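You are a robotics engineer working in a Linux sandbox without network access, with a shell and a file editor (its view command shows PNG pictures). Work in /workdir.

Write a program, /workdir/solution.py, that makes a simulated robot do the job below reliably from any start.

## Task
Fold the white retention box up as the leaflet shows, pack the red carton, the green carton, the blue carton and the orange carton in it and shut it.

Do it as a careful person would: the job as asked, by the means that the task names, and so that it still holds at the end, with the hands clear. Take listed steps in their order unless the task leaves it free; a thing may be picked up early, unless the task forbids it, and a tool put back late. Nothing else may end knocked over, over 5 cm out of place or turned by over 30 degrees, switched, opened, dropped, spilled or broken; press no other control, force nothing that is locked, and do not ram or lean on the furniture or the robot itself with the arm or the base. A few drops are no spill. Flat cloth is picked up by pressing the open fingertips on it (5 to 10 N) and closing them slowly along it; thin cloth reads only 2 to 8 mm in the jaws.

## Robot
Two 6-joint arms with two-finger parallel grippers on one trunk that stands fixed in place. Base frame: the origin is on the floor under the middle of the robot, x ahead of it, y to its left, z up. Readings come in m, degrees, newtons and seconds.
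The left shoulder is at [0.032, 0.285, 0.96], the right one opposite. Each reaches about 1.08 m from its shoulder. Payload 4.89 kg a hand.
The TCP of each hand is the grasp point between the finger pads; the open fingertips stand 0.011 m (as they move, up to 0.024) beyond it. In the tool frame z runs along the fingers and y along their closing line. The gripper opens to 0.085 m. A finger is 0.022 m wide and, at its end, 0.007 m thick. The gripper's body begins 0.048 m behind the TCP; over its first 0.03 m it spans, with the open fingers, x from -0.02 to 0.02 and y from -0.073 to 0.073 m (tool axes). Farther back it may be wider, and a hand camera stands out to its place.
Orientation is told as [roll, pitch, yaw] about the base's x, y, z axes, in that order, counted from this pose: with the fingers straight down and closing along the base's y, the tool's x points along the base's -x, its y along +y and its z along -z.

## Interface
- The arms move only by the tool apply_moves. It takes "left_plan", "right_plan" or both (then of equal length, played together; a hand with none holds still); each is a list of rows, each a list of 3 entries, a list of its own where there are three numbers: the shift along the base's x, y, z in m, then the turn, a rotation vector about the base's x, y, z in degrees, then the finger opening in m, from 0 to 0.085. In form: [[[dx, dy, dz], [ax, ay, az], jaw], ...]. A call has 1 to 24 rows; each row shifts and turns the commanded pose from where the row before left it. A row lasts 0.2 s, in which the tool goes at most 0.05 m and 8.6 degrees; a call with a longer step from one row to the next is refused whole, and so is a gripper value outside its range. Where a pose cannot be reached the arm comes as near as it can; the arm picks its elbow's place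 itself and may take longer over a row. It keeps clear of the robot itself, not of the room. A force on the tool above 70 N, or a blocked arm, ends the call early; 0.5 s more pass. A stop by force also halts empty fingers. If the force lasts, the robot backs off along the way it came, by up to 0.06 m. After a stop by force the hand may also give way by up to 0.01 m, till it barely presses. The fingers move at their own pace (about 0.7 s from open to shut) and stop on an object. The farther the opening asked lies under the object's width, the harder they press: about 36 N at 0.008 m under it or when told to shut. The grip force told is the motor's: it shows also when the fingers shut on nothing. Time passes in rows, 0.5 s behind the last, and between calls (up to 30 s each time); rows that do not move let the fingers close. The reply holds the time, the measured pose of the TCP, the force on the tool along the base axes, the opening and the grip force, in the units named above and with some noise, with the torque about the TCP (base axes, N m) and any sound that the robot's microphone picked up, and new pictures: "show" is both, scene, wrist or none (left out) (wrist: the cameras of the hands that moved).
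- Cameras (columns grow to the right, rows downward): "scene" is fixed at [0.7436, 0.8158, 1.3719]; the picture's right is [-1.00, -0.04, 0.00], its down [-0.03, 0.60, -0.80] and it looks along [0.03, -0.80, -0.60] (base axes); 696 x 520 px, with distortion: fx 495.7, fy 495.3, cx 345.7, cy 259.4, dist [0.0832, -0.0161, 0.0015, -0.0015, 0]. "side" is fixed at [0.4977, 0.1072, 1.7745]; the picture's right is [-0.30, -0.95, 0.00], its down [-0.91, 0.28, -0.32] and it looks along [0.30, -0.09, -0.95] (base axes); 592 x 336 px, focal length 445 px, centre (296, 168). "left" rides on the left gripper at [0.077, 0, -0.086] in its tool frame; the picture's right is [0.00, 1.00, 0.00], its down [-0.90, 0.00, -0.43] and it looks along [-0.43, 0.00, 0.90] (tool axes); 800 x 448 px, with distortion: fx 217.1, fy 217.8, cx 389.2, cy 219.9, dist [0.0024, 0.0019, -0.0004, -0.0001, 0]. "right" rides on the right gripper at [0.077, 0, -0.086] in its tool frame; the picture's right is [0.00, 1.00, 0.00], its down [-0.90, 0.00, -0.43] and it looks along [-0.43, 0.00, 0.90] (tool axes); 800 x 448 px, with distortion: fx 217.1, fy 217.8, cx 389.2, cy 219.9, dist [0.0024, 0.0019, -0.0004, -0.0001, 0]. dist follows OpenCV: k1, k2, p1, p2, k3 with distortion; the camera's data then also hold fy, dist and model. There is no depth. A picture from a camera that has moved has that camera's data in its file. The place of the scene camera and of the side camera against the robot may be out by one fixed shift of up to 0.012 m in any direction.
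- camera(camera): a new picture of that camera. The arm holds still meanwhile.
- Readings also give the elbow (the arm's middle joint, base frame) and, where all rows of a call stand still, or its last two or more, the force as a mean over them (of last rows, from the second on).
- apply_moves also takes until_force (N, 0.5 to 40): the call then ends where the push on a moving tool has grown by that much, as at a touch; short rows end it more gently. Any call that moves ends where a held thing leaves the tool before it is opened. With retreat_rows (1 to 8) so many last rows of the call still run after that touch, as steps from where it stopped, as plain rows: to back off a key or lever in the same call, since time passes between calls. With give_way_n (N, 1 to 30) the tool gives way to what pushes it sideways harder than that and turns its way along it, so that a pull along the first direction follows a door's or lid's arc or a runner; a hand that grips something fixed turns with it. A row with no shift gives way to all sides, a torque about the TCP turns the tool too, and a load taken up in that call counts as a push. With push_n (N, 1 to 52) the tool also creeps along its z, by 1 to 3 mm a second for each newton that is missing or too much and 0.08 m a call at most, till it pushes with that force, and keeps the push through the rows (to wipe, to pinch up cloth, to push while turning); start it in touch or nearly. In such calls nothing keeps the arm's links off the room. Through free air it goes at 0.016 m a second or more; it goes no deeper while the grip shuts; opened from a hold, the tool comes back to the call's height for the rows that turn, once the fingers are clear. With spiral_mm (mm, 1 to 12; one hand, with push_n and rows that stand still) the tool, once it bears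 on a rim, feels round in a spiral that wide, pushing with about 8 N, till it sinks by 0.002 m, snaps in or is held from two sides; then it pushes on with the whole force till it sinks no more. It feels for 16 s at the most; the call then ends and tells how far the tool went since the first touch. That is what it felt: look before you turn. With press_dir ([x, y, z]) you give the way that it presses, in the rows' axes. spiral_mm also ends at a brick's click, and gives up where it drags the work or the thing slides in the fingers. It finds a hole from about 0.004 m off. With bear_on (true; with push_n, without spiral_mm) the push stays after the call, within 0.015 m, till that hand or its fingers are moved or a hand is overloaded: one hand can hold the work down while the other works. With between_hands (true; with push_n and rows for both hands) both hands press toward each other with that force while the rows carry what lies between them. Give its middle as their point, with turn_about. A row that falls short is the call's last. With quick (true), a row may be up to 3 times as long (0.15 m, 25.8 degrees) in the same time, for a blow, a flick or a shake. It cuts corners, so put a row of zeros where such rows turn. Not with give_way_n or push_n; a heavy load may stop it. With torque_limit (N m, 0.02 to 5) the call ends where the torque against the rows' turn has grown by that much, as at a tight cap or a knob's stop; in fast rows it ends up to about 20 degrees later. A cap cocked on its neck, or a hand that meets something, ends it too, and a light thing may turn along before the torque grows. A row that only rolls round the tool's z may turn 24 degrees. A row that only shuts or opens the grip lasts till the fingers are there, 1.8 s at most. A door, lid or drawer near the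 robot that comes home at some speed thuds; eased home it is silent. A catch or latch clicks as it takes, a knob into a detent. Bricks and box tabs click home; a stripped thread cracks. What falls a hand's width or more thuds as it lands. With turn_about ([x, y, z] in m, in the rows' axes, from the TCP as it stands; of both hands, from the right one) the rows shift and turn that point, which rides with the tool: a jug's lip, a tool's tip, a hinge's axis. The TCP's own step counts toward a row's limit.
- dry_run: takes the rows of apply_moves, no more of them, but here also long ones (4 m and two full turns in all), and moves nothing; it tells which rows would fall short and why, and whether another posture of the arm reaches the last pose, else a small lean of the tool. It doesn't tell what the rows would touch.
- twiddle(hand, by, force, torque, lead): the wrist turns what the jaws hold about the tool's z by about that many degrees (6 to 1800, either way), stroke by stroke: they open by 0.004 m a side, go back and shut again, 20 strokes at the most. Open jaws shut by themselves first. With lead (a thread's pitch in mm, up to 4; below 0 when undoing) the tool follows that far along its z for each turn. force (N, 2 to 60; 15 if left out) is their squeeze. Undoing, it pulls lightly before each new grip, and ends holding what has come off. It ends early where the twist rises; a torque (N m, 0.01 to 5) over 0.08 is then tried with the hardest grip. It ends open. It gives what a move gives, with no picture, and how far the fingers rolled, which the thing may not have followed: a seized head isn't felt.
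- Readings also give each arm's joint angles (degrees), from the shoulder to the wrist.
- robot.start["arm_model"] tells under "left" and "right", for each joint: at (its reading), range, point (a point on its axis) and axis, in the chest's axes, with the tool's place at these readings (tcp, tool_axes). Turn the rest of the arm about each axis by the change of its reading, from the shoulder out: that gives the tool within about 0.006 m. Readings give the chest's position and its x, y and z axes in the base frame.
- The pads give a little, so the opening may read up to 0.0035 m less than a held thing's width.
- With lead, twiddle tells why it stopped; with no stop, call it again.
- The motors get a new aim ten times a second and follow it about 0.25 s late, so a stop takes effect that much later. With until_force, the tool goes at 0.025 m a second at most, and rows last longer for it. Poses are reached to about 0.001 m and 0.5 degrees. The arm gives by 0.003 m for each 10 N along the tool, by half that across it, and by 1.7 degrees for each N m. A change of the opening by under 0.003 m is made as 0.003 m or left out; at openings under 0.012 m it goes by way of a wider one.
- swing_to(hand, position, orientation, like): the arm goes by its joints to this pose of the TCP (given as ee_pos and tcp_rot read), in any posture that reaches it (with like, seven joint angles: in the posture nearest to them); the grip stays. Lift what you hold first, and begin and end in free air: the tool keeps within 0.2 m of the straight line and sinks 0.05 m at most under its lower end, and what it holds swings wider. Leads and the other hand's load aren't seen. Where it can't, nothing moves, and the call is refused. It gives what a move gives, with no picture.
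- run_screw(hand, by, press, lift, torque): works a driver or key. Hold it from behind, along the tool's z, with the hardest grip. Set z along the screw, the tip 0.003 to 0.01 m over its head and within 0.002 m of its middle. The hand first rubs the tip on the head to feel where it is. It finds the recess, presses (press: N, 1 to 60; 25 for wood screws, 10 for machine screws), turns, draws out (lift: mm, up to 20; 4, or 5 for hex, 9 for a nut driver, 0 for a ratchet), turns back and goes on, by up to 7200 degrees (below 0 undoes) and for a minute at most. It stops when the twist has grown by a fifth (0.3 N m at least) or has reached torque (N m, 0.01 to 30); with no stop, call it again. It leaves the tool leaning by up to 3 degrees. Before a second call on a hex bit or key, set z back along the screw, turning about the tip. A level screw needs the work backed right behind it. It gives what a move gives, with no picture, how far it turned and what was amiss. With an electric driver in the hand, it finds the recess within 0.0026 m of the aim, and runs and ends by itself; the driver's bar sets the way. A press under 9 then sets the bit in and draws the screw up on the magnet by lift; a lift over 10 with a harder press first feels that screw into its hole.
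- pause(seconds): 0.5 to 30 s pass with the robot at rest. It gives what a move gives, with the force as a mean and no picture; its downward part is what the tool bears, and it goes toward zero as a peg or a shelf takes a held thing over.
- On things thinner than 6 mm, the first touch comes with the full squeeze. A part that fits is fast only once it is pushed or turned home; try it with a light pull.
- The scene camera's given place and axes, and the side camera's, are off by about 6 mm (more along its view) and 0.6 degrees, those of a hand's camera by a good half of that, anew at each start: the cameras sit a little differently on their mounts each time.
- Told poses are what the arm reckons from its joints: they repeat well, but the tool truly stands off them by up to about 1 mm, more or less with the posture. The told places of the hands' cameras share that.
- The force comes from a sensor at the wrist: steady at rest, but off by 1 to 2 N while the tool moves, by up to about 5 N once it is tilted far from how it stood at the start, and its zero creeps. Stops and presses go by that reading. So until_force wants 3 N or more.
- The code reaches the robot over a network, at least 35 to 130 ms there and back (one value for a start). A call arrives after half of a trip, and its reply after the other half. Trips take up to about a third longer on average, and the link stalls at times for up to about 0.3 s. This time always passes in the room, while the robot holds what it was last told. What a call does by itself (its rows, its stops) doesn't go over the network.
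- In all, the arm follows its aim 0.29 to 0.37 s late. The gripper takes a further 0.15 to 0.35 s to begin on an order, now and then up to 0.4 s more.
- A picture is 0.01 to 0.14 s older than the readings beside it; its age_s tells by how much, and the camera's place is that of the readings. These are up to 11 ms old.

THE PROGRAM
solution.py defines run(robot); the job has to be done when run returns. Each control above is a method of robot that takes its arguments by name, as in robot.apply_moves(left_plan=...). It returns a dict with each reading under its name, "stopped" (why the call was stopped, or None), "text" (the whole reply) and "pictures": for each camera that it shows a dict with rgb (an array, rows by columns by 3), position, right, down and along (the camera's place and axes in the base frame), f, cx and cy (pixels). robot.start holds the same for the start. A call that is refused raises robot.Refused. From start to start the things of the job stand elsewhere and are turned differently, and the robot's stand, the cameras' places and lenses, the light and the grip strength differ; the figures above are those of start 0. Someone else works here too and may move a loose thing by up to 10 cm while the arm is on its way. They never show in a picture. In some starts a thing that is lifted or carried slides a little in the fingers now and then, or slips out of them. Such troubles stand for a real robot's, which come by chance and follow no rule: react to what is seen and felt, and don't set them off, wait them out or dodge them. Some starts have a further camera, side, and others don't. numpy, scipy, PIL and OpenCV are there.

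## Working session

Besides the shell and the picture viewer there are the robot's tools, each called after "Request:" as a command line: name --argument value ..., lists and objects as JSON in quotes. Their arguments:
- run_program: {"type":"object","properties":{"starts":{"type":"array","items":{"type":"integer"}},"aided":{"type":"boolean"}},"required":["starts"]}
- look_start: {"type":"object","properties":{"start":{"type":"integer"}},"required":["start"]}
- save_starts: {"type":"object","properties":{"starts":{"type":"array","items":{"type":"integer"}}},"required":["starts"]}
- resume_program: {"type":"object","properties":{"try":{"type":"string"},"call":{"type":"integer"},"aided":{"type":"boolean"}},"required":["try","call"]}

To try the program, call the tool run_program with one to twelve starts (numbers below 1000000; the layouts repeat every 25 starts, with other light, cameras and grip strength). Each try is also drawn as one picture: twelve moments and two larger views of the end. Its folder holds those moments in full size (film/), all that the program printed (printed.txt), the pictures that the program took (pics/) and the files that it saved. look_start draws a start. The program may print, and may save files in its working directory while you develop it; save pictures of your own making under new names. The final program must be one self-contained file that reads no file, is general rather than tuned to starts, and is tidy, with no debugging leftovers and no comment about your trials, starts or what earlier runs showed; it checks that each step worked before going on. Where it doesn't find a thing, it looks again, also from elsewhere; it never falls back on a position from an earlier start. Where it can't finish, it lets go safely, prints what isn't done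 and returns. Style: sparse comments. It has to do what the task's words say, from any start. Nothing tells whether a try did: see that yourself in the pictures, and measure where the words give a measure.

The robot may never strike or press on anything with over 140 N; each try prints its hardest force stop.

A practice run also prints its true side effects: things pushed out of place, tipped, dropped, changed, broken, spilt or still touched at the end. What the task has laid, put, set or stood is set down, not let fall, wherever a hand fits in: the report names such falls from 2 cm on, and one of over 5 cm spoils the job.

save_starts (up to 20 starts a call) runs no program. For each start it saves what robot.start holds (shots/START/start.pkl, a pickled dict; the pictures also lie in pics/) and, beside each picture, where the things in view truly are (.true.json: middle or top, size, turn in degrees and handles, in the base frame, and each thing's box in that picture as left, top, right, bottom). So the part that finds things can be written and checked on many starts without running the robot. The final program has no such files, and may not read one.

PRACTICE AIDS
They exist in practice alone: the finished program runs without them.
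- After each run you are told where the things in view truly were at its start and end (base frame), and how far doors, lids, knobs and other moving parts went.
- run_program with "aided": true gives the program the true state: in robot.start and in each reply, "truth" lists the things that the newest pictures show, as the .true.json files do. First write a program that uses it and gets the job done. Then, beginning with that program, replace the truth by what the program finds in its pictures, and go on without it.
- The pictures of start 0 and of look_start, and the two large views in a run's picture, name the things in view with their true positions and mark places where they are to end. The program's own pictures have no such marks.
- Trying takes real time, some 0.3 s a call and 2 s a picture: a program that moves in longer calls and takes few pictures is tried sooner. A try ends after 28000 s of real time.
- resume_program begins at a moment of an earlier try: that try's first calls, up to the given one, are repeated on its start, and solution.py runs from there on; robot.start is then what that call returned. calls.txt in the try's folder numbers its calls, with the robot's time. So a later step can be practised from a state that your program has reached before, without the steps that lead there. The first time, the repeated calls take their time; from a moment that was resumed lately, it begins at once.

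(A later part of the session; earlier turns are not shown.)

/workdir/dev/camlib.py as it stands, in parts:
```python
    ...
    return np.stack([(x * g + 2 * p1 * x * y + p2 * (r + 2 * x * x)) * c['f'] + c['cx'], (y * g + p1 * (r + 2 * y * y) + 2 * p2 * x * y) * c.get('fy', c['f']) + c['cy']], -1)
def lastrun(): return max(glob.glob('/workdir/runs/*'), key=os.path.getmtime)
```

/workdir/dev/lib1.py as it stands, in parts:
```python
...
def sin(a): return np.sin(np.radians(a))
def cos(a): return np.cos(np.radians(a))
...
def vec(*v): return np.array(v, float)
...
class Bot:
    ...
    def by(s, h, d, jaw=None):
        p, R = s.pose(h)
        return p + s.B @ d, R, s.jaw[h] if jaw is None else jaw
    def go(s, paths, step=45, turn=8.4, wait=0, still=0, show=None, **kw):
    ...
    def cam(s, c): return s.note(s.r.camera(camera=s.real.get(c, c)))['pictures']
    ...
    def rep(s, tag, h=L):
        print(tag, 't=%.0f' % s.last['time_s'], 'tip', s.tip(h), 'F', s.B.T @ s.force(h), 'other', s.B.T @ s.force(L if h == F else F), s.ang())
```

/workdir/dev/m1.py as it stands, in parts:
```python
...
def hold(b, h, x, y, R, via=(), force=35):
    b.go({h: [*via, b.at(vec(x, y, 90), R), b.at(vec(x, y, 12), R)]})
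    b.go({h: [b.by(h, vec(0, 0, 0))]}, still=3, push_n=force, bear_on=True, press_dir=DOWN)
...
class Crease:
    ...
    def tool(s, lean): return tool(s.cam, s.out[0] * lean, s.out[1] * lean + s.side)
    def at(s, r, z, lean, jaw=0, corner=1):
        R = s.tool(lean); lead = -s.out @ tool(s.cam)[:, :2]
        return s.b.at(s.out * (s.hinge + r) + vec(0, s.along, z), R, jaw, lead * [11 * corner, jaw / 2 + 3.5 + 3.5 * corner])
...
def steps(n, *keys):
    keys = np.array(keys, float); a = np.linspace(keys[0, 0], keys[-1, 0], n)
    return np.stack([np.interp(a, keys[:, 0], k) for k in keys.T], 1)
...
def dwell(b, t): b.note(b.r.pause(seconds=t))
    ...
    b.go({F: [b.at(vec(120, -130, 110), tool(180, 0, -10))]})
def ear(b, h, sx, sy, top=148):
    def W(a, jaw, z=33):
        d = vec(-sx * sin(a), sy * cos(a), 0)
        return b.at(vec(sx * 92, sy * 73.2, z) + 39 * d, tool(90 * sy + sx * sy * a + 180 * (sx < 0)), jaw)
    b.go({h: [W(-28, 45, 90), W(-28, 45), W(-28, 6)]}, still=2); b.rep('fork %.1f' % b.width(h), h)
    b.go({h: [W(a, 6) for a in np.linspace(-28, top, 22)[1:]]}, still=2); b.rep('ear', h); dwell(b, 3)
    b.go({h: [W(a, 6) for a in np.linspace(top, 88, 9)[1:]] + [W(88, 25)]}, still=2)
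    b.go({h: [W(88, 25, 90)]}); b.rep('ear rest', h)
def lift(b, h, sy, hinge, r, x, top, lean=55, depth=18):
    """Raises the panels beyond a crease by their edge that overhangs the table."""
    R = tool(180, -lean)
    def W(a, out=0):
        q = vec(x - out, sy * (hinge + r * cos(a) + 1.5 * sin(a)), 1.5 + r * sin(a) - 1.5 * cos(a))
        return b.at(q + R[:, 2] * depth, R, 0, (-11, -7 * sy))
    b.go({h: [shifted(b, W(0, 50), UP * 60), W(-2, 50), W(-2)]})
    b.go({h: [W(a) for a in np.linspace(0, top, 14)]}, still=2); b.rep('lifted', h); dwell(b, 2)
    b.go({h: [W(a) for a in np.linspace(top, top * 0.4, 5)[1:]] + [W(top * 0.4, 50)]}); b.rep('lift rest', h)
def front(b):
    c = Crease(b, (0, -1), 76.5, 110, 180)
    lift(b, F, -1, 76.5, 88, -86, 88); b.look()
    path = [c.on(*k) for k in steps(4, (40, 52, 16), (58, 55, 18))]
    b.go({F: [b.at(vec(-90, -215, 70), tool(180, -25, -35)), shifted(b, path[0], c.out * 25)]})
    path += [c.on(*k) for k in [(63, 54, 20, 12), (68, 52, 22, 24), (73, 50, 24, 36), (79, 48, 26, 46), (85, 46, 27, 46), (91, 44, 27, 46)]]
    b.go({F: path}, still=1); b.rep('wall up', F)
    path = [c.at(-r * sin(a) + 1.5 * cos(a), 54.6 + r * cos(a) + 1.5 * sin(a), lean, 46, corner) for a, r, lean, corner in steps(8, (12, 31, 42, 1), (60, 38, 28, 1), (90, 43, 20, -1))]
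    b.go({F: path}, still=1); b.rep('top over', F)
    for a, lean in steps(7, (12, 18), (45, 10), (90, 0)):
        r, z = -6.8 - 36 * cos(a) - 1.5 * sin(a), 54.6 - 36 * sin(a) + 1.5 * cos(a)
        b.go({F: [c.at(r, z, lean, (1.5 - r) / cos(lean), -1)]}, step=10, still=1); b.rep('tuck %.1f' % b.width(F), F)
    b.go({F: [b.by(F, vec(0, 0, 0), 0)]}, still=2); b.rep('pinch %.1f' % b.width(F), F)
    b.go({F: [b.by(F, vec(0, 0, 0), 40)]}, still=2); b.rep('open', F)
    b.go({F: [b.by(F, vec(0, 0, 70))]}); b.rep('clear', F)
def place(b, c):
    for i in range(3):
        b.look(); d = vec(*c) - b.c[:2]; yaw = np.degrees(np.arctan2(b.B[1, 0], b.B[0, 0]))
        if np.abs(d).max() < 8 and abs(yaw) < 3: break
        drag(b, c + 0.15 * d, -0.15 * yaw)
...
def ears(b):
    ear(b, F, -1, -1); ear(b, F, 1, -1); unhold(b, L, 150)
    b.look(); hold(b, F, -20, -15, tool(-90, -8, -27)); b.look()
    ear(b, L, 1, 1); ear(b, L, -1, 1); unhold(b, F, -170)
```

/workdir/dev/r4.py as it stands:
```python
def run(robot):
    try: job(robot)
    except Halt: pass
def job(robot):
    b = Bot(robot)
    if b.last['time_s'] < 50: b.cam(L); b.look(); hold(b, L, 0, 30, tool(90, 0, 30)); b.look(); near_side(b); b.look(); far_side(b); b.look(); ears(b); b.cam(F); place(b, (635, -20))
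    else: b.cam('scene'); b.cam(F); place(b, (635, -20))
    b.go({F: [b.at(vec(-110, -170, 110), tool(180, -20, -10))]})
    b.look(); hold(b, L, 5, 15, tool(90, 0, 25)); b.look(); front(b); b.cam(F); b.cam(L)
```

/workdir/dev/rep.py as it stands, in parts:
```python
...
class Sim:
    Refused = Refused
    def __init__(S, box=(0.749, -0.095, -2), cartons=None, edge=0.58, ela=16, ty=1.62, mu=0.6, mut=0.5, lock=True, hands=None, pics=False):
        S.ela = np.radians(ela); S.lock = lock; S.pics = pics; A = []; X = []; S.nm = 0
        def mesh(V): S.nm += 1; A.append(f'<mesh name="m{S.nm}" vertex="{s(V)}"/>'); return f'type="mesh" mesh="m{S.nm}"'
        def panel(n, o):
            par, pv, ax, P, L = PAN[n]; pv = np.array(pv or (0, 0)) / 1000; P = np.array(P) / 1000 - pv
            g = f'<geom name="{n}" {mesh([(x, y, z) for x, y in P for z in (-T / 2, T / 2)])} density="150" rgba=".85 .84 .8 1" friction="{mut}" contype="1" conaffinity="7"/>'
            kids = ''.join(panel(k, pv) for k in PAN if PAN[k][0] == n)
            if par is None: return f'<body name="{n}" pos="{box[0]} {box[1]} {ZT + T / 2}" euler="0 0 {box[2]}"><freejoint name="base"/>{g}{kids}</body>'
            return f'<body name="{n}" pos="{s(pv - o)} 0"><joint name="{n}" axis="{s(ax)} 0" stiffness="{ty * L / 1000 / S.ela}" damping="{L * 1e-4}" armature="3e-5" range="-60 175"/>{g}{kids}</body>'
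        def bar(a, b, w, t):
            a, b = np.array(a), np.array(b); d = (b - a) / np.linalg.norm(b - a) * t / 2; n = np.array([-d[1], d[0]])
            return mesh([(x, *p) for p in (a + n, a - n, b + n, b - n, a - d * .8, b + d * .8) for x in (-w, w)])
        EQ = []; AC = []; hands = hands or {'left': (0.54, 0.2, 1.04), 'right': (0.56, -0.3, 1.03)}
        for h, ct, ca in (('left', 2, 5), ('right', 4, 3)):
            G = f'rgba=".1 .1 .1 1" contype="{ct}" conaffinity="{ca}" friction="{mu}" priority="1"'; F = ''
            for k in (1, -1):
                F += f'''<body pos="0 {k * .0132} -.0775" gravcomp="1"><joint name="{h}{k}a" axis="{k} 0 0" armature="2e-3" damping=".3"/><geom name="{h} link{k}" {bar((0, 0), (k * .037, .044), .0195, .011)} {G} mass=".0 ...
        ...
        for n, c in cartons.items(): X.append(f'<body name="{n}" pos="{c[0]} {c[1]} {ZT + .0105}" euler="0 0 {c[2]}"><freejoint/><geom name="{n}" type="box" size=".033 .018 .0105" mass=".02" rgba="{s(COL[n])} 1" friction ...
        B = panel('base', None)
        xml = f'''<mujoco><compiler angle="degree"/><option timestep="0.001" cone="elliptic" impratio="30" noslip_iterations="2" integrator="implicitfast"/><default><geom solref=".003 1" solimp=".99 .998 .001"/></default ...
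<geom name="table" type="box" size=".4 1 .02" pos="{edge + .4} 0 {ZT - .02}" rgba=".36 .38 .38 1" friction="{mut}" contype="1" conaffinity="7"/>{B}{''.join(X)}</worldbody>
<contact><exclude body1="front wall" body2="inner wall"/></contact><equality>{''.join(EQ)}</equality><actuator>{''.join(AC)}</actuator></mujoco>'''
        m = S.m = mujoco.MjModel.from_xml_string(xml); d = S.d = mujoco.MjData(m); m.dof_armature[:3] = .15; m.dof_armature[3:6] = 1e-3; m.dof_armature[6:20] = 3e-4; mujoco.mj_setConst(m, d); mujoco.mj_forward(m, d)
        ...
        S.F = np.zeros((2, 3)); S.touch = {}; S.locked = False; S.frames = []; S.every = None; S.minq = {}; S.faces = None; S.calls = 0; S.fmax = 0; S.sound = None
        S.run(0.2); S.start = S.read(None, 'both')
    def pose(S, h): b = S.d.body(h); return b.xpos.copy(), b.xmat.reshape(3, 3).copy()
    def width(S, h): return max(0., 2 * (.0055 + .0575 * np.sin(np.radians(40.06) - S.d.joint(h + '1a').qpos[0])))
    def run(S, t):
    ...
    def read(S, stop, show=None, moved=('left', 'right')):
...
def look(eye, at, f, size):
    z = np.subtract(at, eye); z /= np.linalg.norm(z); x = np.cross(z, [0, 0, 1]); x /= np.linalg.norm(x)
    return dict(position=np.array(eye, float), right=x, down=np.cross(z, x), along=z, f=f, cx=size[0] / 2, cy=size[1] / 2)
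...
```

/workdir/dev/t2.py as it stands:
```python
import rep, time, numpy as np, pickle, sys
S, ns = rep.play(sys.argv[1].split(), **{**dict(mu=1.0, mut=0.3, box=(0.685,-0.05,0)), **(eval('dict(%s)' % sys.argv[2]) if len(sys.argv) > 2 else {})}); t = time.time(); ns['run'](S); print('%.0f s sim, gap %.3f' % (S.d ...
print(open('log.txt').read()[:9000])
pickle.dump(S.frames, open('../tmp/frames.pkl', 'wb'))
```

View /workdir/runs/020_start19/film.png

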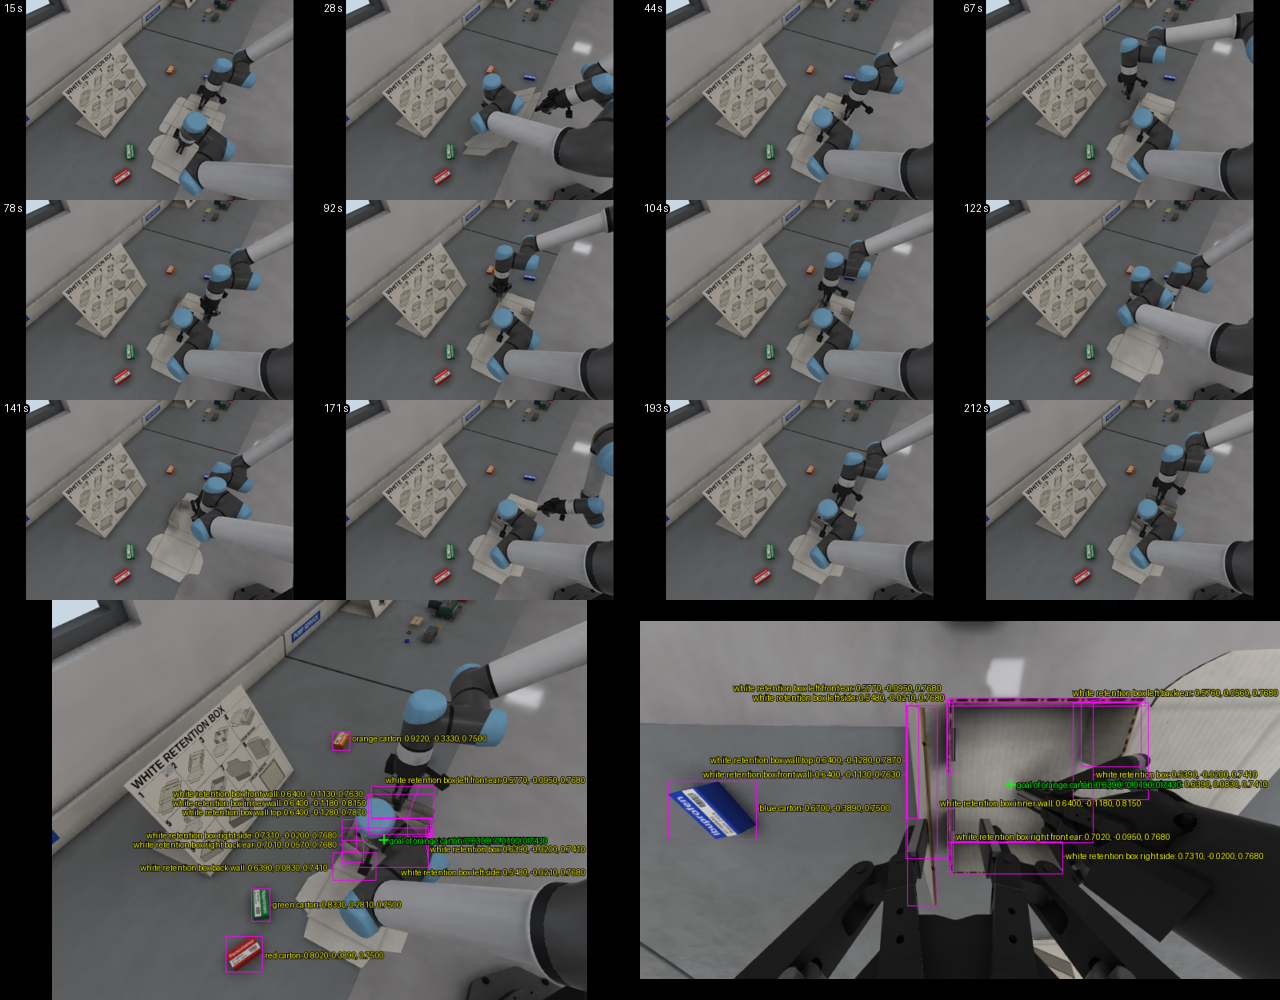

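```bash
cd /workdir/dev; python - <<'E'
s = open('m1.py').read()
a = s.index("def ear(b"); e = s.index("def lift(b")
s = s[:a] + '''def ear(b, h, sx, sy, top=146):
    def W(a, jaw, z=33, lead=0):
        d = vec(-sx * sin(a), sy * cos(a), 0)
        return b.at(vec(sx * 91.4, sy * 73.2, z) + 39 * d, tool(90 * sy + sx * sy * (a + lead) + 180 * (sx < 0)), jaw)
    b.go({h: [W(-34, 45, 90), W(-34, 45), W(-34, 6)]}, still=2); b.rep('fork %.1f' % b.width(h), h)
    b.go({h: [W(a, 6, lead=6) for a in np.linspace(-34, top, 23)[1:]]}, still=2); b.rep('ear', h); dwell(b, 3)
    b.go({h: [W(a, 6, lead=k) for a, k in steps(9, (top, 6), (88, 0))[1:]] + [W(88, 25)]}, still=2)
    b.go({h: [W(88, 25, 90)]}); b.rep('ear rest', h)
''' + s[e:]
a = s.index("def front(b"); e = s.index("def place(b")
s = s[:a] + '''def touch(b, p, n, R):
    """The pose in which the shut fingertips touch, at p, a face with the normal n."""
    return b.at(p + n * (np.abs(n @ R[:, :2]) @ [11, 7]), R)
def front(b):
    lift(b, F, -1, 76.5, 88, -86, 88); b.look(); sweep(b); tuck(b)
def sweep(b):
    def W(wall, over, r, lean, gap=0):
        a = wall + over; n = vec(0, -sin(a), -cos(a))
        p = vec(0, -76.5 - 53.1 * cos(wall) - r * cos(a), 1.5 + 53.1 * sin(wall) + r * sin(a))
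        return touch(b, p + n * (1.5 + gap), n, tool(180, 0, -lean))
    b.go({F: [b.at(vec(-90, -215, 70), tool(180, -25, -35)), W(44, 0, 36, 52, 15), W(44, 0, 36, 52)]})
    b.go({F: [W(a, 0, 36, lean) for a, lean in steps(7, (44, 52), (90, 42))[1:]]}, still=1); b.rep('wall up', F)
    b.go({F: [W(90, a, r, lean) for a, r, lean in steps(12, (0, 36, 42), (60, 40, 25), (90, 43, 10))[1:]]}, still=1); b.rep('top over', F)
    for z in (47, 38, 30, 24):
        b.go({F: [b.at(vec(0, -33, z), tool(180, 0, -8))]}, step=5, still=1); b.rep('down', F)
    dwell(b, 2)
    b.go({F: [b.at(vec(0, -33, 62), tool(180, 0, -8)), W(90, 70, 43, 15), W(75, 65, 43, 25), W(50, 60, 43, 35, 10)]}); b.rep('sweep rest', F)
def tuck(b):
    def outer(y, z, lean, jaw): return b.at(vec(0, y, z), tool(180, 0, -lean), jaw, (0, -jaw / 2))
    b.go({F: [b.at(vec(0, -125, 125), tool(180, 0, -35), 85), outer(-140, 70, 35, 85), outer(-118, 36, 35, 85)]}); b.rep('open', F)
    b.go({F: [outer(-78, 40, 35, 85)]}, step=8, still=1); b.rep('wall', F)
    for a, r, lean in steps(9, (-20, 46, 35), (0, 44, 27), (30, 41, 15), (60, 38, 5), (90, 35, 0)):
        y, z = -69.7 + r * cos(a) + 1.5 * sin(a), 54.6 - r * sin(a) + 1.5 * cos(a); jaw = (y + 78) / cos(lean)
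        b.go({F: [outer(-78, z - jaw * sin(lean), lean, jaw)]}, step=10, still=1); b.rep('tuck %.1f' % b.width(F), F)
    b.go({F: [b.by(F, vec(0, 0, 0), 0)]}, still=2); b.rep('pinch %.1f' % b.width(F), F)
    b.go({F: [b.by(F, vec(0, 0, 0), 30)]}, still=2); b.rep('open', F)
    b.go({F: [b.by(F, vec(0, 0, 70))]}); b.rep('clear', F)
''' + s[e:]
open('m1.py', 'w').write(s)
s = open('rep.py').read()
s = s.replace("<contact><exclude", "<contact>{EX}<exclude").replace("        B = panel('base', None)\n", "        B = panel('base', None); EX = ''\n")
s = s.replace("hands=None, pics=False):", "hands=None, pics=False, init=None):")
s = s.replace("        S.run(0.2); S.start", """        for n, (peak, now) in (init or {}).items():
            for i, k in enumerate(S.names):
                if k.endswith(n): S.peak[i] = peak; d.qpos[S.ja[i]] = m.qpos_spring[S.ja[i]] = np.radians(now)
        S.run(0.2); S.start""")
open('rep.py', 'w').write(s)
open('r6.py', 'w').write('''def run(robot):
    try: job(robot)
    except Halt: pass
def job(robot):
    b = Bot(robot); b.look()
    b.go({F: [b.at(vec(-110, -170, 110), tool(180, -20, -10))]})
    b.look(); hold(b, L, 5, 15, tool(90, 0, 25)); b.look(); front(b); b.cam(F); b.cam(L)
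''')
E
python t2.py "lib1.py m1.py r6.py" "box=(0.635,-0.02,0),mu=0.6,init={'side':(152,90),'ear':(145,85)}" | cut -c1-260 | sed 's/other \[[^]]*\]//; s/box \[.*//'
```

```text
28 s sim, gap 0.005 {('inner wall', 'right foll1'): 21.8} {'left': 95, 'right': 94}
lifted t=14 tip [-78.3 -88.6  70.5] F [-4.3 -2.6  2.4]  RS=90 RBE=85 RFE=89 LS=90 LBE=85 LFE=89 FW=85 WT=3 IW=2 
lift rest t=18 tip [-127.6 -156.3   31.7] F [0. 0. 0.]  RS=90 RBE=85 RFE=87 LS=90 LBE=85 LFE=87 FW=48 
wall up t=23 tip [  0.  -83.6  90.5] F [-0.3 -1.9 -0.5]  RS=90 RBE=85 RFE=90 LS=90 LBE=85 LFE=90 FW=86 WT=3 IW=2 
top over t=26 tip [ -0.  -34.4  58.7] F [-0.2 -3.6  7.4]  RS=90 RBE=85 RFE=90 LS=90 LBE=85 LFE=90 FW=90 WT=68 IW=22 
  note ['right hand out of reach, approached as far as the arm can: row 3 arms meet 0.005']
STOP None t=27 tip [ -0.1 -33.9  52. ] F [-0.1 -2.3  6. ]  RS=90 RBE=85 RFE=90 LS=90 LBE=85 LFE=90 FW=90 WT=82 IW=18 
```

```bash
cd /workdir/dev; python - <<'E'
s = open('m1.py').read()
a = s.index("def sweep(b"); e = s.index("def place(b")
t = s[a:e].replace("p = vec(0, -76.5", "p = vec(-30, -76.5").replace("vec(0, -33,", "vec(-30, -33,").replace("vec(0, y, z)", "vec(-30, y, z)").replace("vec(0, -125", "vec(-30, -125")
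t = t.replace("W(44, 0, 36, 52, 15), W(44, 0, 36, 52)", "W(40, 0, 46, 56, 12), W(44, 0, 46, 56)").replace("[W(a, 0, 36, lean) for a, lean in steps(7, (44, 52), (90, 42))[1:]]", "[W(a, 0, r, lean) for a, r, lean in steps(7, (44, 46, 56), (90, 40, 42))[1:]]").replace("(0, 36, 42), (60, 40, 25)", "(0, 40, 42), (60, 41, 25)")
open('m1.py', 'w').write(s[:a] + t + s[e:])
E
sed -i 's/hold(b, L, 5, 15, tool(90, 0, 25))/hold(b, L, 28, 18, tool(90, 5, 25))/' r6.py r4.py
python t2.py "lib1.py m1.py r6.py" "box=(0.635,-0.02,0),mu=0.6,init={'side':(152,90),'ear':(145,85)}" | cut -c1-260 | sed 's/other \[[^]]*\]//; s/box \[.*//; s/.BE=85//g'
```

```text
54 s sim, gap 0.019 {('inner wall', 'right foll1'): 10.8} {'left': 87, 'right': 97}
lifted t=14 tip [-78.2 -88.5  70.3] F [-3.3 -2.6  1.6]  RS=90  RFE=90 LS=90  LFE=90 FW=86 WT=3 IW=2 
lift rest t=18 tip [-127.6 -156.2   31.7] F [0. 0. 0.]  RS=90  RFE=87 LS=90  LFE=87 FW=48 
wall up t=23 tip [-30.  -83.5  94.7] F [ 0.1 -1.8  1.1]  RS=90  RFE=90 LS=90  LFE=90 FW=86 WT=3 IW=3 
top over t=26 tip [-30.  -34.4  58.7] F [ 0.  -3.7  7.5]  RS=90  RFE=90 LS=90  LFE=90 FW=90 WT=68 IW=22 
down t=28 tip [-30.  -33.1  47.8] F [ 0.2 -0.5  5.2]  RS=90  RFE=90 LS=90  LFE=90 FW=90 WT=88 IW=17 
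down t=29 tip [-30.  -33.2  39.2] F [ 0.1 -0.4  7.2]  RS=90  RFE=90 LS=90  LFE=90 FW=90 WT=96 IW=21 
down t=30 tip [-30.  -32.7  31.5] F [0.  1.  8.5]  RS=90  RFE=90 LS=90  LFE=90 FW=90 WT=97 IW=31 
down t=32 tip [-30.  -32.7  25.4] F [0.  1.8 7.4]  RS=90  RFE=90 LS=90  LFE=90 FW=90 WT=97 IW=37 
sweep rest t=36 tip [ -30.  -110.5   87.9] F [0. 0. 0.]  RS=90  RFE=88 LS=90  LFE=88 FW=52 WT=56 IW=18 
open t=37 tip [-30.  -83.2  60.3] F [0. 0. 0.]  RS=90  RFE=88 LS=90  LFE=88 FW=52 WT=56 IW=18 
wall t=39 tip [-30.1 -44.2  64.6] F [ 0.4 -4.2  2.3]  RS=90  RFE=90 LS=90  LFE=90 FW=88 WT=56 IW=18 
tuck 62.4 t=41 tip [-30.  -53.1  54.1] F [ 0.  -2.9  1.1]  RS=90  RFE=89 LS=90  LFE=89 FW=81 WT=65 IW=20 
tuck 60.4 t=42 tip [-29.9 -52.2  46.3] F [ 0.2 -2.1  1.8]  RS=90  RFE=89 LS=90  LFE=89 FW=80 WT=74 IW=22 
tuck 56.3 t=43 tip [-30.  -52.3  39.5] F [ 0.  -0.8  1.9]  RS=90  RFE=89 LS=90  LFE=89 FW=80 WT=83 IW=24 
tuck 50.6 t=44 tip [-30.1 -53.8  33.6] F [0.2 0.3 3.8]  RS=90  RFE=90 LS=90  LFE=90 FW=85 WT=88 IW=28 
tuck 43.7 t=45 tip [-30.  -56.2  28.4] F [0.3 2.1 4.1]  RS=90  RFE=90 LS=90  LFE=90 FW=88 WT=96 IW=31 
tuck 35.9 t=46 tip [-29.9 -59.5  25.1] F [1.1 2.7 8.5]  RS=90  RFE=90 LS=90  LFE=90 FW=89 WT=96 IW=43 
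tuck 27.5 t=48 tip [-30.  -63.2  22.2] F [1.  4.8 7.6]  RS=91  RFE=90 LS=91  LFE=90 FW=89 WT=96 IW=57 
tuck 18.8 t=49 tip [-30.  -67.3  20.2] F [0.6 5.8 5.5]  RS=91  RFE=90 LS=91  LFE=90 FW=89 WT=96 IW=72 
  note ['sound: a click']
tuck 10.2 t=50 tip [-29.9 -71.6  20.1] F [0.9 8.2 2.7]  RS=91  RFE=90 LS=91  LFE=90 FW=90 WT=90 IW=90 
pinch 9.8 t=51 tip [-29.9 -71.6  20.2] F [-0.1  0.3  0.3]  RS=91  RFE=90 LS=91  LFE=90 FW=90 WT=90 IW=90 
open t=53 tip [-29.9 -71.6  21.1] F [0. 0. 0.]  RS=91  RFE=90 LS=91  LFE=90 FW=90 WT=90 IW=90 
clear t=54 tip [-29.9 -71.6  91.2] F [0. 0. 0.]  RS=91  RFE=90 LS=91  LFE=90 FW=90 WT=90 IW=90 
```

```bash
cd /workdir/dev; sed -n '24,30p' ../runs/020_start19/calls.txt | tr '\n' ';'; cat > r4.py <<'E'
def run(robot):
    try: job(robot)
    except Halt: pass
def job(robot):
    b = Bot(robot); b.cam(F); b.look(); ears(b); b.cam(F); place(b, (635, -20))
    b.go({F: [b.at(vec(-110, -170, 110), tool(180, -20, -10))]})
    b.look(); hold(b, L, 28, 18, tool(90, 5, 25)); b.look(); front(b); b.cam(F); b.cam(L)
E
cat lib1.py m1.py r4.py > ../solution.py
```

```text
24 53.6 s apply_moves;25 59.2 s apply_moves;26 60.4 s apply_moves;27 64.0 s pause;28 66.7 s apply_moves;29 68.2 s apply_moves;30 73.0 s apply_moves;
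```

Request:
resume_program --try "020_start19" --call 29 --aided true

```text
start 19: the program ran to its end; ended at 259 s after 71 calls; force stops 0; side effects: ret box is still touched; picture: runs/021_start19/film.png
truly, at the start (base frame, m): white retention box middle [0.749, -0.095, 0.741], turned -2.0 degrees; red carton middle [0.802, 0.389, 0.75], turned -116.0 degrees; white retention box inside top [0.749, -0.093, 0.743], turned -2.0 degrees; green carton middle [0.833, 0.281, 0.75], turned 128.0 degrees; blue carton middle [0.67, -0.389, 0.75], turned -167.0 degrees; orange carton middle [0.922, -0.333, 0.75], turned 96.0 degrees; white retention box left front ear middle [0.628, -0.194, 0.741], turned to -0.0 degrees (shut 90.0, open 0.0); white retention box left lid wing middle [0.648, 0.113, 0.741], turned to 0.0 degrees (shut 90.0, open 0.0); white retention box left back ear middle [0.634, 0.011, 0.741], turned to 0.0 degrees (shut 90.0, open 0.0); white retention box inner wall middle [0.744, -0.257, 0.741], turned to -0.0 degrees (shut 90.0, open 0.0); white retention box wall top middle [0.745, -0.228, 0.741], turned to -0.0 degrees (shut 90.0, open 0.0); white retention box front wall middle [0.746, -0.198, 0.741], turned to -0.0 degrees (shut 90.0, open 0.0); white retention box left side middle [0.631, -0.091, 0.741], turned to -0.0 degrees (shut 90.0, open 0.0); white retention box lid middle [0.755, 0.106, 0.741], turned to 0.0 degrees (shut 90.0, open 0.0); white retention box lid flap middle [0.758, 0.2, 0.741], turned to 0.0 degrees (shut 90.0, open 0.0); white retention box back wall middle [0.752, 0.008, 0.741], turned to -0.0 degrees (shut 90.0, open 0.0)
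truly, at the end (base frame, m): white retention box middle [0.638, -0.019, 0.741], turned 0.0 degrees; red carton middle [0.802, 0.389, 0.75], turned -116.0 degrees; white retention box inside top [0.638, -0.017, 0.743], turned 0.0 degrees; green carton middle [0.833, 0.281, 0.75], turned 128.0 degrees; blue carton middle [0.67, -0.389, 0.75], turned -167.0 degrees; orange carton middle [0.922, -0.333, 0.75], turned 96.0 degrees; white retention box right back ear middle [0.701, 0.057, 0.769], turned to 83.4 degrees (shut 90.0, open 0.0); white retention box inner wall middle [0.638, -0.106, 0.804], turned to 54.4 degrees (shut 90.0, open 0.0); white retention box right side middle [0.73, -0.019, 0.768], turned to 88.2 degrees (shut 90.0, open 0.0); white retention box wall top middle [0.637, -0.128, 0.787], turned to 40.2 degrees (shut 90.0, open 0.0); white retention box back wall middle [0.638, 0.084, 0.741], turned to 0.2 degrees (shut 90.0, open 0.0); white retention box left front ear middle [0.574, -0.094, 0.769], turned to 85.9 degrees (shut 90.0, open 0.0); white retention box front wall middle [0.638, -0.112, 0.763], turned to 51.9 degrees (shut 90.0, open 0.0); white retention box left back ear middle [0.575, 0.057, 0.769], turned to 84.2 degrees (shut 90.0, open 0.0); white retention box right front ear middle [0.701, -0.095, 0.769], turned to 85.9 degrees (shut 90.0, open 0.0); white retention box left side middle [0.545, -0.019, 0.768], turned to 88.2 degrees (shut 90.0, open 0.0)
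truly, parts that move: white retention box left front ear turns from 90 (shut) to 0 (open) degrees: -0 at the start, -68.6 to 145.9 on the way, 85.9 at the end; white retention box left lid wing turns from 90 (shut) to 0 (open) degrees: 0 at the start, 0 to 0.1 on the way, 0.1 at the end; white retention box left back ear turns from 90 (shut) to 0 (open) degrees: 0 at the start, -68.6 to 144.9 on the way, 84.2 at the end; white retention box inner wall turns from 90 (shut) to 0 (open) degrees: -0 at the start, -0 to 92.6 on the way, 54.4 at the end; white retention box wall top turns from 90 (shut) to 0 (open) degrees: -0 at the start, -0 to 70 on the way, 40.2 at the end; white retention box front wall turns from 90 (shut) to 0 (open) degrees: -0 at the start, -0 to 91.1 on the way, 51.9 at the end; white retention box left side turns from 90 (shut) to 0 (open) degrees: -0 at the start, -0 to 158 on the way, 88.2 at the end; white retention box lid turns from 90 (shut) to 0 (open) degrees: 0 at the start, -0.2 to 0.1 on the way, -0.1 at the end
```

```bash
/workdir/last 300 | grep -v "^fork" | sed 's/other \[[^]]*\]//; s/RLW=1//'
```

```text
/workdir/runs/021_start19
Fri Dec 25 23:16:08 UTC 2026
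ear t=80 tip [-69.7 -40.8  33.5] F [ 0.6 -0.1  0.5]  LS=89 RS=90 RFE=-37 LBE=-36 RBE=-37 LFE=146 box [653. -22. 741.] 2.0 0
ear rest t=93 tip [-52.7 -75.1  90.1] F [ 0.3 -0.   0. ]  LS=87 RS=90 RFE=-37 LBE=-36 RBE=-37 LFE=84 box [653. -23. 741.] 2.0 0
ear t=105 tip [ 69.8 -40.7  33. ] F [-0.1 -0.5  0. ]  LS=87 RS=87 RFE=144 LBE=-36 RBE=-37 LFE=84 box [653. -23. 741.] 2.0 0
ear rest t=118 tip [ 51.5 -75.2  89.5] F [ 0.1  0.2 -0.4]  LS=87 RS=85 RFE=83 LBE=-36 RBE=-37 LFE=84 box [653. -23. 741.] 1.0 0
ear t=136 tip [69.4 40.8 33. ] F [-1.   0.  -1.1]  LS=87 RS=89 RFE=83 LBE=-36 RBE=145 LFE=84  box [653. -23. 741.] 1.0 0
ear rest t=150 tip [52.9 74.6 89.9] F [-0.6  0.6  0. ]  LS=87 RS=87 RFE=83 LBE=-36 RBE=84 LFE=84  box [653. -23. 741.] 1.0 0
ear t=161 tip [-70.1  40.5  33.3] F [0.  1.  0.7]  LS=87 RS=87 RFE=83 LBE=145 RBE=84 LFE=84  box [654. -23. 741.] 1.0 0
ear rest t=175 tip [-52.3  74.8  90.6] F [-0.5  0.  -1. ]  LS=85 RS=87 RFE=83 LBE=84 RBE=84 LFE=84  box [655. -22. 741.] 0.0 0
press t=183 tip [  0.1 158.8   3.2] F [-1.7  0.2  9.8]  LS=85 RS=87 RFE=83 LBE=84 RBE=84 LFE=84  box [655. -23. 741.] 0.0 0
drag t=186 tip [  1.  159.1   3.5] F [2.3 0.  5.7]  LS=85 RS=87 RFE=83 LBE=84 RBE=84 LFE=84  box [637. -20. 741.] 0.0 0
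lifted t=202 tip [-78.  -88.6  70.8] F [ 1.8 -4.4  0. ]  LS=85 RS=85 RFE=90 LBE=84 RBE=84 FW=89 LFE=90 WT=5 IW=4  box [637. -20. 741.] 0.0 0
lift rest t=206 tip [-127.2 -156.8   31.3] F [ 2.4 -2.4  0.7]  LS=85 RS=85 RFE=83 LBE=84 RBE=84 FW=47 LFE=84 WT=1 IW=1  box [637. -20. 741.] 0.0 0
wall up t=212 tip [-29.5 -83.6  94.7] F [ 1.7 -0.3  0. ]  LS=84 RS=84 RFE=89 LBE=84 RBE=84 FW=86 LFE=89 WT=4 IW=3  box [637. -20. 741.] 0.0 0
top over t=215 tip [-29.6 -33.7  59.8] F [-0.6 -3.4  5.6]  LS=84 RS=84 RFE=99 LBE=84 RBE=84 FW=91 LFE=98 WT=64 IW=23  box [637. -20. 741.] 0.0 0
down t=217 tip [-29.9 -33.1  47.5] F [ 0.8 -1.3  7. ]  LS=85 RS=85 RFE=96 LBE=84 RBE=84 FW=91 LFE=96 WT=54 IW=54  box [637. -20. 741.] 0.0 0
down t=218 tip [-30.  -32.4  37.1] F [0.9 0.2 4.8]  LS=86 RS=86 RFE=94 LBE=84 RBE=84 FW=91 LFE=94 WT=57 IW=66  box [637. -20. 741.] 0.0 0
down t=219 tip [-29.8 -32.   30.6] F [1.  1.2 4.9]  LS=86 RS=86 RFE=93 LBE=84 RBE=84 FW=91 LFE=93 WT=58 IW=73  box [637. -20. 741.] 0.0 0
down t=221 tip [-30.5 -32.9  22.5] F [-0.1  1.   3.3]  LS=86 RS=86 RFE=89 LBE=84 RBE=84 FW=88 LFE=89 WT=61 IW=80  box [637. -20. 741.] 0.0 0
sweep rest t=225 tip [ -30.4 -111.    86.9] F [1.1 0.4 0. ]  LS=86 RS=86 RFE=83 LBE=84 RBE=84 FW=40 LFE=84 WT=33 IW=43  box [637. -20. 741.] 0.0 0
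open t=227 tip [-29.7 -86.5  62.7] F [ 2.  -5.7  5.1]  LS=86 RS=86 RFE=83 LBE=84 RBE=84 FW=29 LFE=84 WT=46 IW=49  box [637. -20. 741.] 0.0 0
wall t=229 tip [-29.9 -40.9  65.5] F [ 0.8 -2.4 10.9]  LS=87 RS=87 RFE=92 LBE=84 RBE=84 FW=90 LFE=92 WT=56 IW=44  box [637. -20. 741.] 0.0 0
tuck 64.4 t=231 tip [-30.8 -52.5  50.7] F [-1.2 -1.4  2.9]  LS=87 RS=87 RFE=90 LBE=84 RBE=84 FW=90 LFE=90 WT=40 IW=44  box [637. -20. 741.] 0.0 0
tuck 63.2 t=233 tip [-30.3 -53.3  46.8] F [ 0.8 -7.8  2.4]  LS=87 RS=87 RFE=90 LBE=84 RBE=84 FW=90 LFE=90 WT=46 IW=46  box [637. -20. 741.] 0.0 0
tuck 60.3 t=235 tip [-29.5 -53.8  40.4] F [-1.6 -8.1  4.1]  LS=88 RS=88 RFE=90 LBE=84 RBE=84 FW=91 LFE=90 WT=50 IW=55  box [637. -20. 741.] 0.0 0
tuck 59.7 t=237 tip [-29.5 -55.4  35. ] F [  0.6 -13.    5. ]  LS=88 RS=88 RFE=90 LBE=84 RBE=84 FW=91 LFE=90 WT=53 IW=63  box [637. -19. 741.] 0.0 0
tuck 59.7 t=238 tip [-29.6 -57.4  31. ] F [  2.  -11.1   5.9]  LS=88 RS=88 RFE=90 LBE=84 RBE=84 FW=91 LFE=90 WT=57 IW=67  box [637. -19. 741.] 0.0 0
tuck 59.2 t=239 tip [-29.8 -59.7  28.5] F [ 2.2 -7.5  6.8]  LS=88 RS=88 RFE=90 LBE=84 RBE=84 FW=90 LFE=90 WT=60 IW=71  box [637. -19. 741.] 0.0 0
tuck 57.1 t=241 tip [-29.9 -63.5  24.7] F [ 1.7 -2.7  5.7]  LS=88 RS=88 RFE=90 LBE=84 RBE=84 FW=90 LFE=90 WT=63 IW=78  box [637. -19. 741.] 0.0 0
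tuck 56.3 t=242 tip [-30.3 -67.3  24.1] F [2.9 0.5 5.4]  LS=88 RS=88 RFE=90 LBE=84 RBE=84 FW=89 LFE=90 WT=66 IW=81  box [637. -19. 741.] 0.0 0
tuck 49.3 t=244 tip [-31.1 -73.6  21.4] F [0.3 0.7 3.9]  LS=88 RS=88 RFE=90 LBE=84 RBE=84 FW=90 LFE=90 WT=70 IW=93  box [637. -19. 741.] 0.0 0
pinch 48.7 t=250 tip [-31.1 -73.7  21.4] F [1.3 0.2 3.3]  LS=88 RS=88 RFE=90 LBE=84 RBE=84 FW=90 LFE=90 WT=70 IW=93  box [638. -19. 741.] 0.0 0
open t=257 tip [-31.  -73.7  21.4] F [1.3 0.1 4.1]  LS=88 RS=88 RFE=90 LBE=84 RBE=83 FW=90 LFE=90 WT=70 IW=92  box [638. -19. 741.] 0.0 0
  (left the tool)
clear t=259 tip [-31.2 -74.2  88.9] F [-0.2 -0.1  0. ]  LS=88 RS=88 RFE=86 LBE=84 RBE=83 FW=52 LFE=86 WT=40 IW=54  box [638. -19. 741.] 0.0 0
```

```bash
cd /workdir/dev; sed -n '66,100p' ../runs/021_start19/calls.txt | tr '\n' ';'; ls ../runs/021_start19/film
```

```text
66 185.6 s apply_moves;67 186.9 s apply_moves;68 188.5 s apply_moves;69 192.8 s apply_moves;70 194.4 s apply_moves;71 197.9 s apply_moves;72 201.9 s apply_moves;73 204.5 s pause;74 206.5 s apply_moves;75 209.7 s apply_moves;76 211.8 s apply_moves;77 215.0 s apply_moves;78 216.6 s apply_moves;79 218.1 s apply_moves;80 219.4 s apply_moves;81 220.8 s apply_moves;82 223.4 s pause;83 225.4 s apply_moves;84 226.8 s apply_moves;85 229.0 s apply_moves;86 231.2 s apply_moves;87 233.2 s apply_moves;88 235.2 s apply_moves;89 237.0 s apply_moves;90 238.2 s apply_moves;91 239.4 s apply_moves;92 241.3 s apply_moves;93 242.5 s apply_moves;94 244.4 s apply_moves;95 250.5 s apply_moves;96 256.7 s apply_moves;97 257.9 s apply_moves;98 258.9 s apply_moves;99 259.0 s camera;100 259.1 s camera;00_33s.png
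01_44s.png
02_59s.png
03_79s.png
04_98s.png
05_115s.png
06_135s.png
07_155s.png
08_175s.png
09_210s.png
10_233s.png
11_259s.png
```

```bash
cd /workdir/dev; cat > r7.py <<'E'
def run(robot):
    try: job(robot)
    except Halt: pass
def job(robot):
    b = Bot(robot); b.cam(F); b.look(); go = b.go
    b.go = lambda *a, **k: go(*a, **{**k, 'show': 'wrist'})
    tuck(b)
E
cat lib1.py m1.py r7.py > ../solution.py
cat > /workdir/mont <<'E'
#!/usr/bin/env python
import sys, glob, cv2, numpy as np, os
d = max(glob.glob('/workdir/runs/*'), key=os.path.getmtime)
pat = sys.argv[1]; crop = eval(sys.argv[2]) if len(sys.argv) > 2 else None; cols = int(sys.argv[3]) if len(sys.argv) > 3 else 4; sc = float(sys.argv[4]) if len(sys.argv) > 4 else 1
fs = sorted(glob.glob(pat if pat.startswith('/') else d + '/pics/' + pat + '.png'))
if len(sys.argv) > 5: fs = eval('fs' + sys.argv[5])
ims = []
for f in fs:
    im = cv2.imread(f)
    if crop: im = im[crop[1]:crop[3], crop[0]:crop[2]]
    im = cv2.resize(im, None, fx=sc, fy=sc, interpolation=cv2.INTER_AREA if sc < 1 else cv2.INTER_CUBIC)
    im = (255 * (im / 255.) ** 0.7).astype(np.uint8); cv2.putText(im, os.path.basename(f)[:-4], (3, 14), 0, .45, (0, 255, 255)); ims.append(im)
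H = max(i.shape[0] for i in ims); W = max(i.shape[1] for i in ims)
ims = [cv2.copyMakeBorder(i, 0, H - i.shape[0], 0, W - i.shape[1], 0) for i in ims]
while len(ims) % cols: ims.append(ims[0] * 0)
cv2.imwrite('/workdir/tmp/a.png', np.vstack([np.hstack(ims[i:i + cols]) for i in range(0, len(ims), cols)]))
E
chmod +x /workdir/mont
```

```text
(no output)
```

Request:
resume_program --try "021_start19" --call 83 --aided true

```text
start 19: the program ran to its end; ended at 251 s after 16 calls; force stops 0; side effects: ret box is still touched; picture: runs/022_start19/film.png
truly, at the start (base frame, m): white retention box middle [0.749, -0.095, 0.741], turned -2.0 degrees; red carton middle [0.802, 0.389, 0.75], turned -116.0 degrees; white retention box inside top [0.749, -0.093, 0.743], turned -2.0 degrees; green carton middle [0.833, 0.281, 0.75], turned 128.0 degrees; blue carton middle [0.67, -0.389, 0.75], turned -167.0 degrees; orange carton middle [0.922, -0.333, 0.75], turned 96.0 degrees; white retention box left front ear middle [0.628, -0.194, 0.741], turned to -0.0 degrees (shut 90.0, open 0.0); white retention box left lid wing middle [0.648, 0.113, 0.741], turned to 0.0 degrees (shut 90.0, open 0.0); white retention box left back ear middle [0.634, 0.011, 0.741], turned to 0.0 degrees (shut 90.0, open 0.0); white retention box inner wall middle [0.744, -0.257, 0.741], turned to -0.0 degrees (shut 90.0, open 0.0); white retention box wall top middle [0.745, -0.228, 0.741], turned to -0.0 degrees (shut 90.0, open 0.0); white retention box front wall middle [0.746, -0.198, 0.741], turned to -0.0 degrees (shut 90.0, open 0.0); white retention box left side middle [0.631, -0.091, 0.741], turned to -0.0 degrees (shut 90.0, open 0.0); white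 retention box lid middle [0.755, 0.106, 0.741], turned to 0.0 degrees (shut 90.0, open 0.0); white retention box lid flap middle [0.758, 0.2, 0.741], turned to 0.0 degrees (shut 90.0, open 0.0); white retention box back wall middle [0.752, 0.008, 0.741], turned to -0.0 degrees (shut 90.0, open 0.0)
truly, at the end (base frame, m): white retention box middle [0.638, -0.02, 0.741], turned 0.0 degrees; red carton middle [0.802, 0.389, 0.75], turned -116.0 degrees; white retention box inside top [0.638, -0.018, 0.743], turned 0.0 degrees; green carton middle [0.833, 0.281, 0.75], turned 128.0 degrees; blue carton middle [0.67, -0.389, 0.75], turned -167.0 degrees; orange carton middle [0.922, -0.333, 0.75], turned 96.0 degrees; white retention box right back ear middle [0.701, 0.057, 0.769], turned to 83.4 degrees (shut 90.0, open 0.0); white retention box inner wall middle [0.638, -0.107, 0.802], turned to 66.9 degrees (shut 90.0, open 0.0); white retention box right side middle [0.73, -0.02, 0.768], turned to 87.9 degrees (shut 90.0, open 0.0); white retention box wall top middle [0.638, -0.13, 0.787], turned to 33.0 degrees (shut 90.0, open 0.0); white retention box back wall middle [0.637, 0.083, 0.742], turned to 0.2 degrees (shut 90.0, open 0.0); white retention box left front ear middle [0.575, -0.096, 0.769], turned to 85.7 degrees (shut 90.0, open 0.0); white retention box front wall middle [0.638, -0.113, 0.762], turned to 51.8 degrees (shut 90.0, open 0.0); white retention box left back ear middle [0.574, 0.056, 0.769], turned to 84.2 degrees (shut 90.0, open 0.0); white retention box right front ear middle [0.701, -0.095, 0.769], turned to 85.7 degrees (shut 90.0, open 0.0); white retention box left side middle [0.545, -0.02, 0.768], turned to 87.9 degrees (shut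 90.0, open 0.0)
truly, parts that move: white retention box left front ear turns from 90 (shut) to 0 (open) degrees: -0 at the start, -35.6 to 145.9 on the way, 85.7 at the end; white retention box left lid wing turns from 90 (shut) to 0 (open) degrees: 0 at the start, 0 to 0.1 on the way, 0.1 at the end; white retention box left back ear turns from 90 (shut) to 0 (open) degrees: 0 at the start, -35.5 to 144.9 on the way, 84.2 at the end; white retention box inner wall turns from 90 (shut) to 0 (open) degrees: -0 at the start, -0 to 119.6 on the way, 66.9 at the end; white retention box wall top turns from 90 (shut) to 0 (open) degrees: -0 at the start, -0 to 63.6 on the way, 33 at the end; white retention box front wall turns from 90 (shut) to 0 (open) degrees: -0 at the start, -0 to 91.1 on the way, 51.8 at the end; white retention box left side turns from 90 (shut) to 0 (open) degrees: -0 at the start, -0 to 89.7 on the way, 87.9 at the end; white retention box lid turns from 90 (shut) to 0 (open) degrees: 0 at the start, -0.3 to 0 on the way, -0.3 at the end
```

```bash
/workdir/last 300 | sed 's/other \[[^]]*\]//; s/RLW=1//; s/box.*//; s/.BE=8.//g'; /workdir/mont "*right" "(220,60,580,360)" 4 0.9 "[-15:]"
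```

```text
/workdir/runs/022_start19
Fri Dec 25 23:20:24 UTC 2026
open t=227 tip [-30.  -83.6  60.5] F [ 0.7  0.4 -0.3]  IW=43  RS=86 WT=33 LFE=84 FW=40  RFE=83 LS=86 
wall t=229 tip [-30.  -44.1  64.7] F [ 1.  -2.1  1.1]  IW=43  RS=85 WT=33 LFE=89 FW=87  RFE=89 LS=86 
tuck 62.9 t=231 tip [-30.  -52.3  54.1] F [ 1.4 -1.2  1.1]  IW=45  RS=85 WT=34 LFE=89 FW=88  RFE=89 LS=86 
tuck 59.2 t=232 tip [-30.2 -51.3  46.1] F [ 0.2 -1.3  1.5]  IW=51  RS=85 WT=39 LFE=90 FW=90  RFE=91 LS=86 
tuck 55.7 t=234 tip [-29.7 -52.3  38.5] F [-0.5 -0.9  1.1]  IW=58  RS=85 WT=45 LFE=90 FW=88  RFE=90 LS=86 
tuck 51.6 t=236 tip [-30.  -54.1  34. ] F [-0.3  0.6  1.8]  IW=65  RS=85 WT=49 LFE=89 FW=87  RFE=89 LS=86 
tuck 41.5 t=237 tip [-29.4 -57.1  28. ] F [ 0.8 -1.2  3.6]  IW=73  RS=86 WT=54 LFE=93 FW=90  RFE=94 LS=86 
  (left the tool)
tuck 36.8 t=241 tip [-29.8 -60.   23.8] F [-0.2 -0.9  1.5]  IW=84  RS=87 WT=55 LFE=89 FW=88  RFE=89 LS=86 
tuck 27.5 t=243 tip [-29.8 -64.5  20.8] F [1.  0.9 1.8]  IW=96  RS=87 WT=56 LFE=89 FW=88  RFE=89 LS=87 
tuck 19.7 t=244 tip [-30.3 -68.3  19.5] F [1.2 1.6 1.3]  IW=107  RS=87 WT=56 LFE=90 FW=89  RFE=90 LS=87 
tuck 9.9 t=246 tip [-29.9 -73.   18.1] F [-1.3  1.2  0.2]  IW=119  RS=88 WT=59 LFE=90 FW=90  RFE=90 LS=88 
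pinch 9.3 t=248 tip [-29.9 -73.4  18.1] F [1.8 3.3 0.1]  IW=120  RS=88 WT=60 LFE=90 FW=90  RFE=90 LS=88 
open t=250 tip [-29.6 -73.1  20.4] F [0.2 1.9 0.9]  IW=108  RS=88 WT=54 LFE=90 FW=89  RFE=90 LS=88 
clear t=251 tip [-30.6 -73.6  89.9] F [-0.1  0.1  0.1]  IW=67  RS=88 WT=33 LFE=86 FW=52  RFE=86 LS=88 
```

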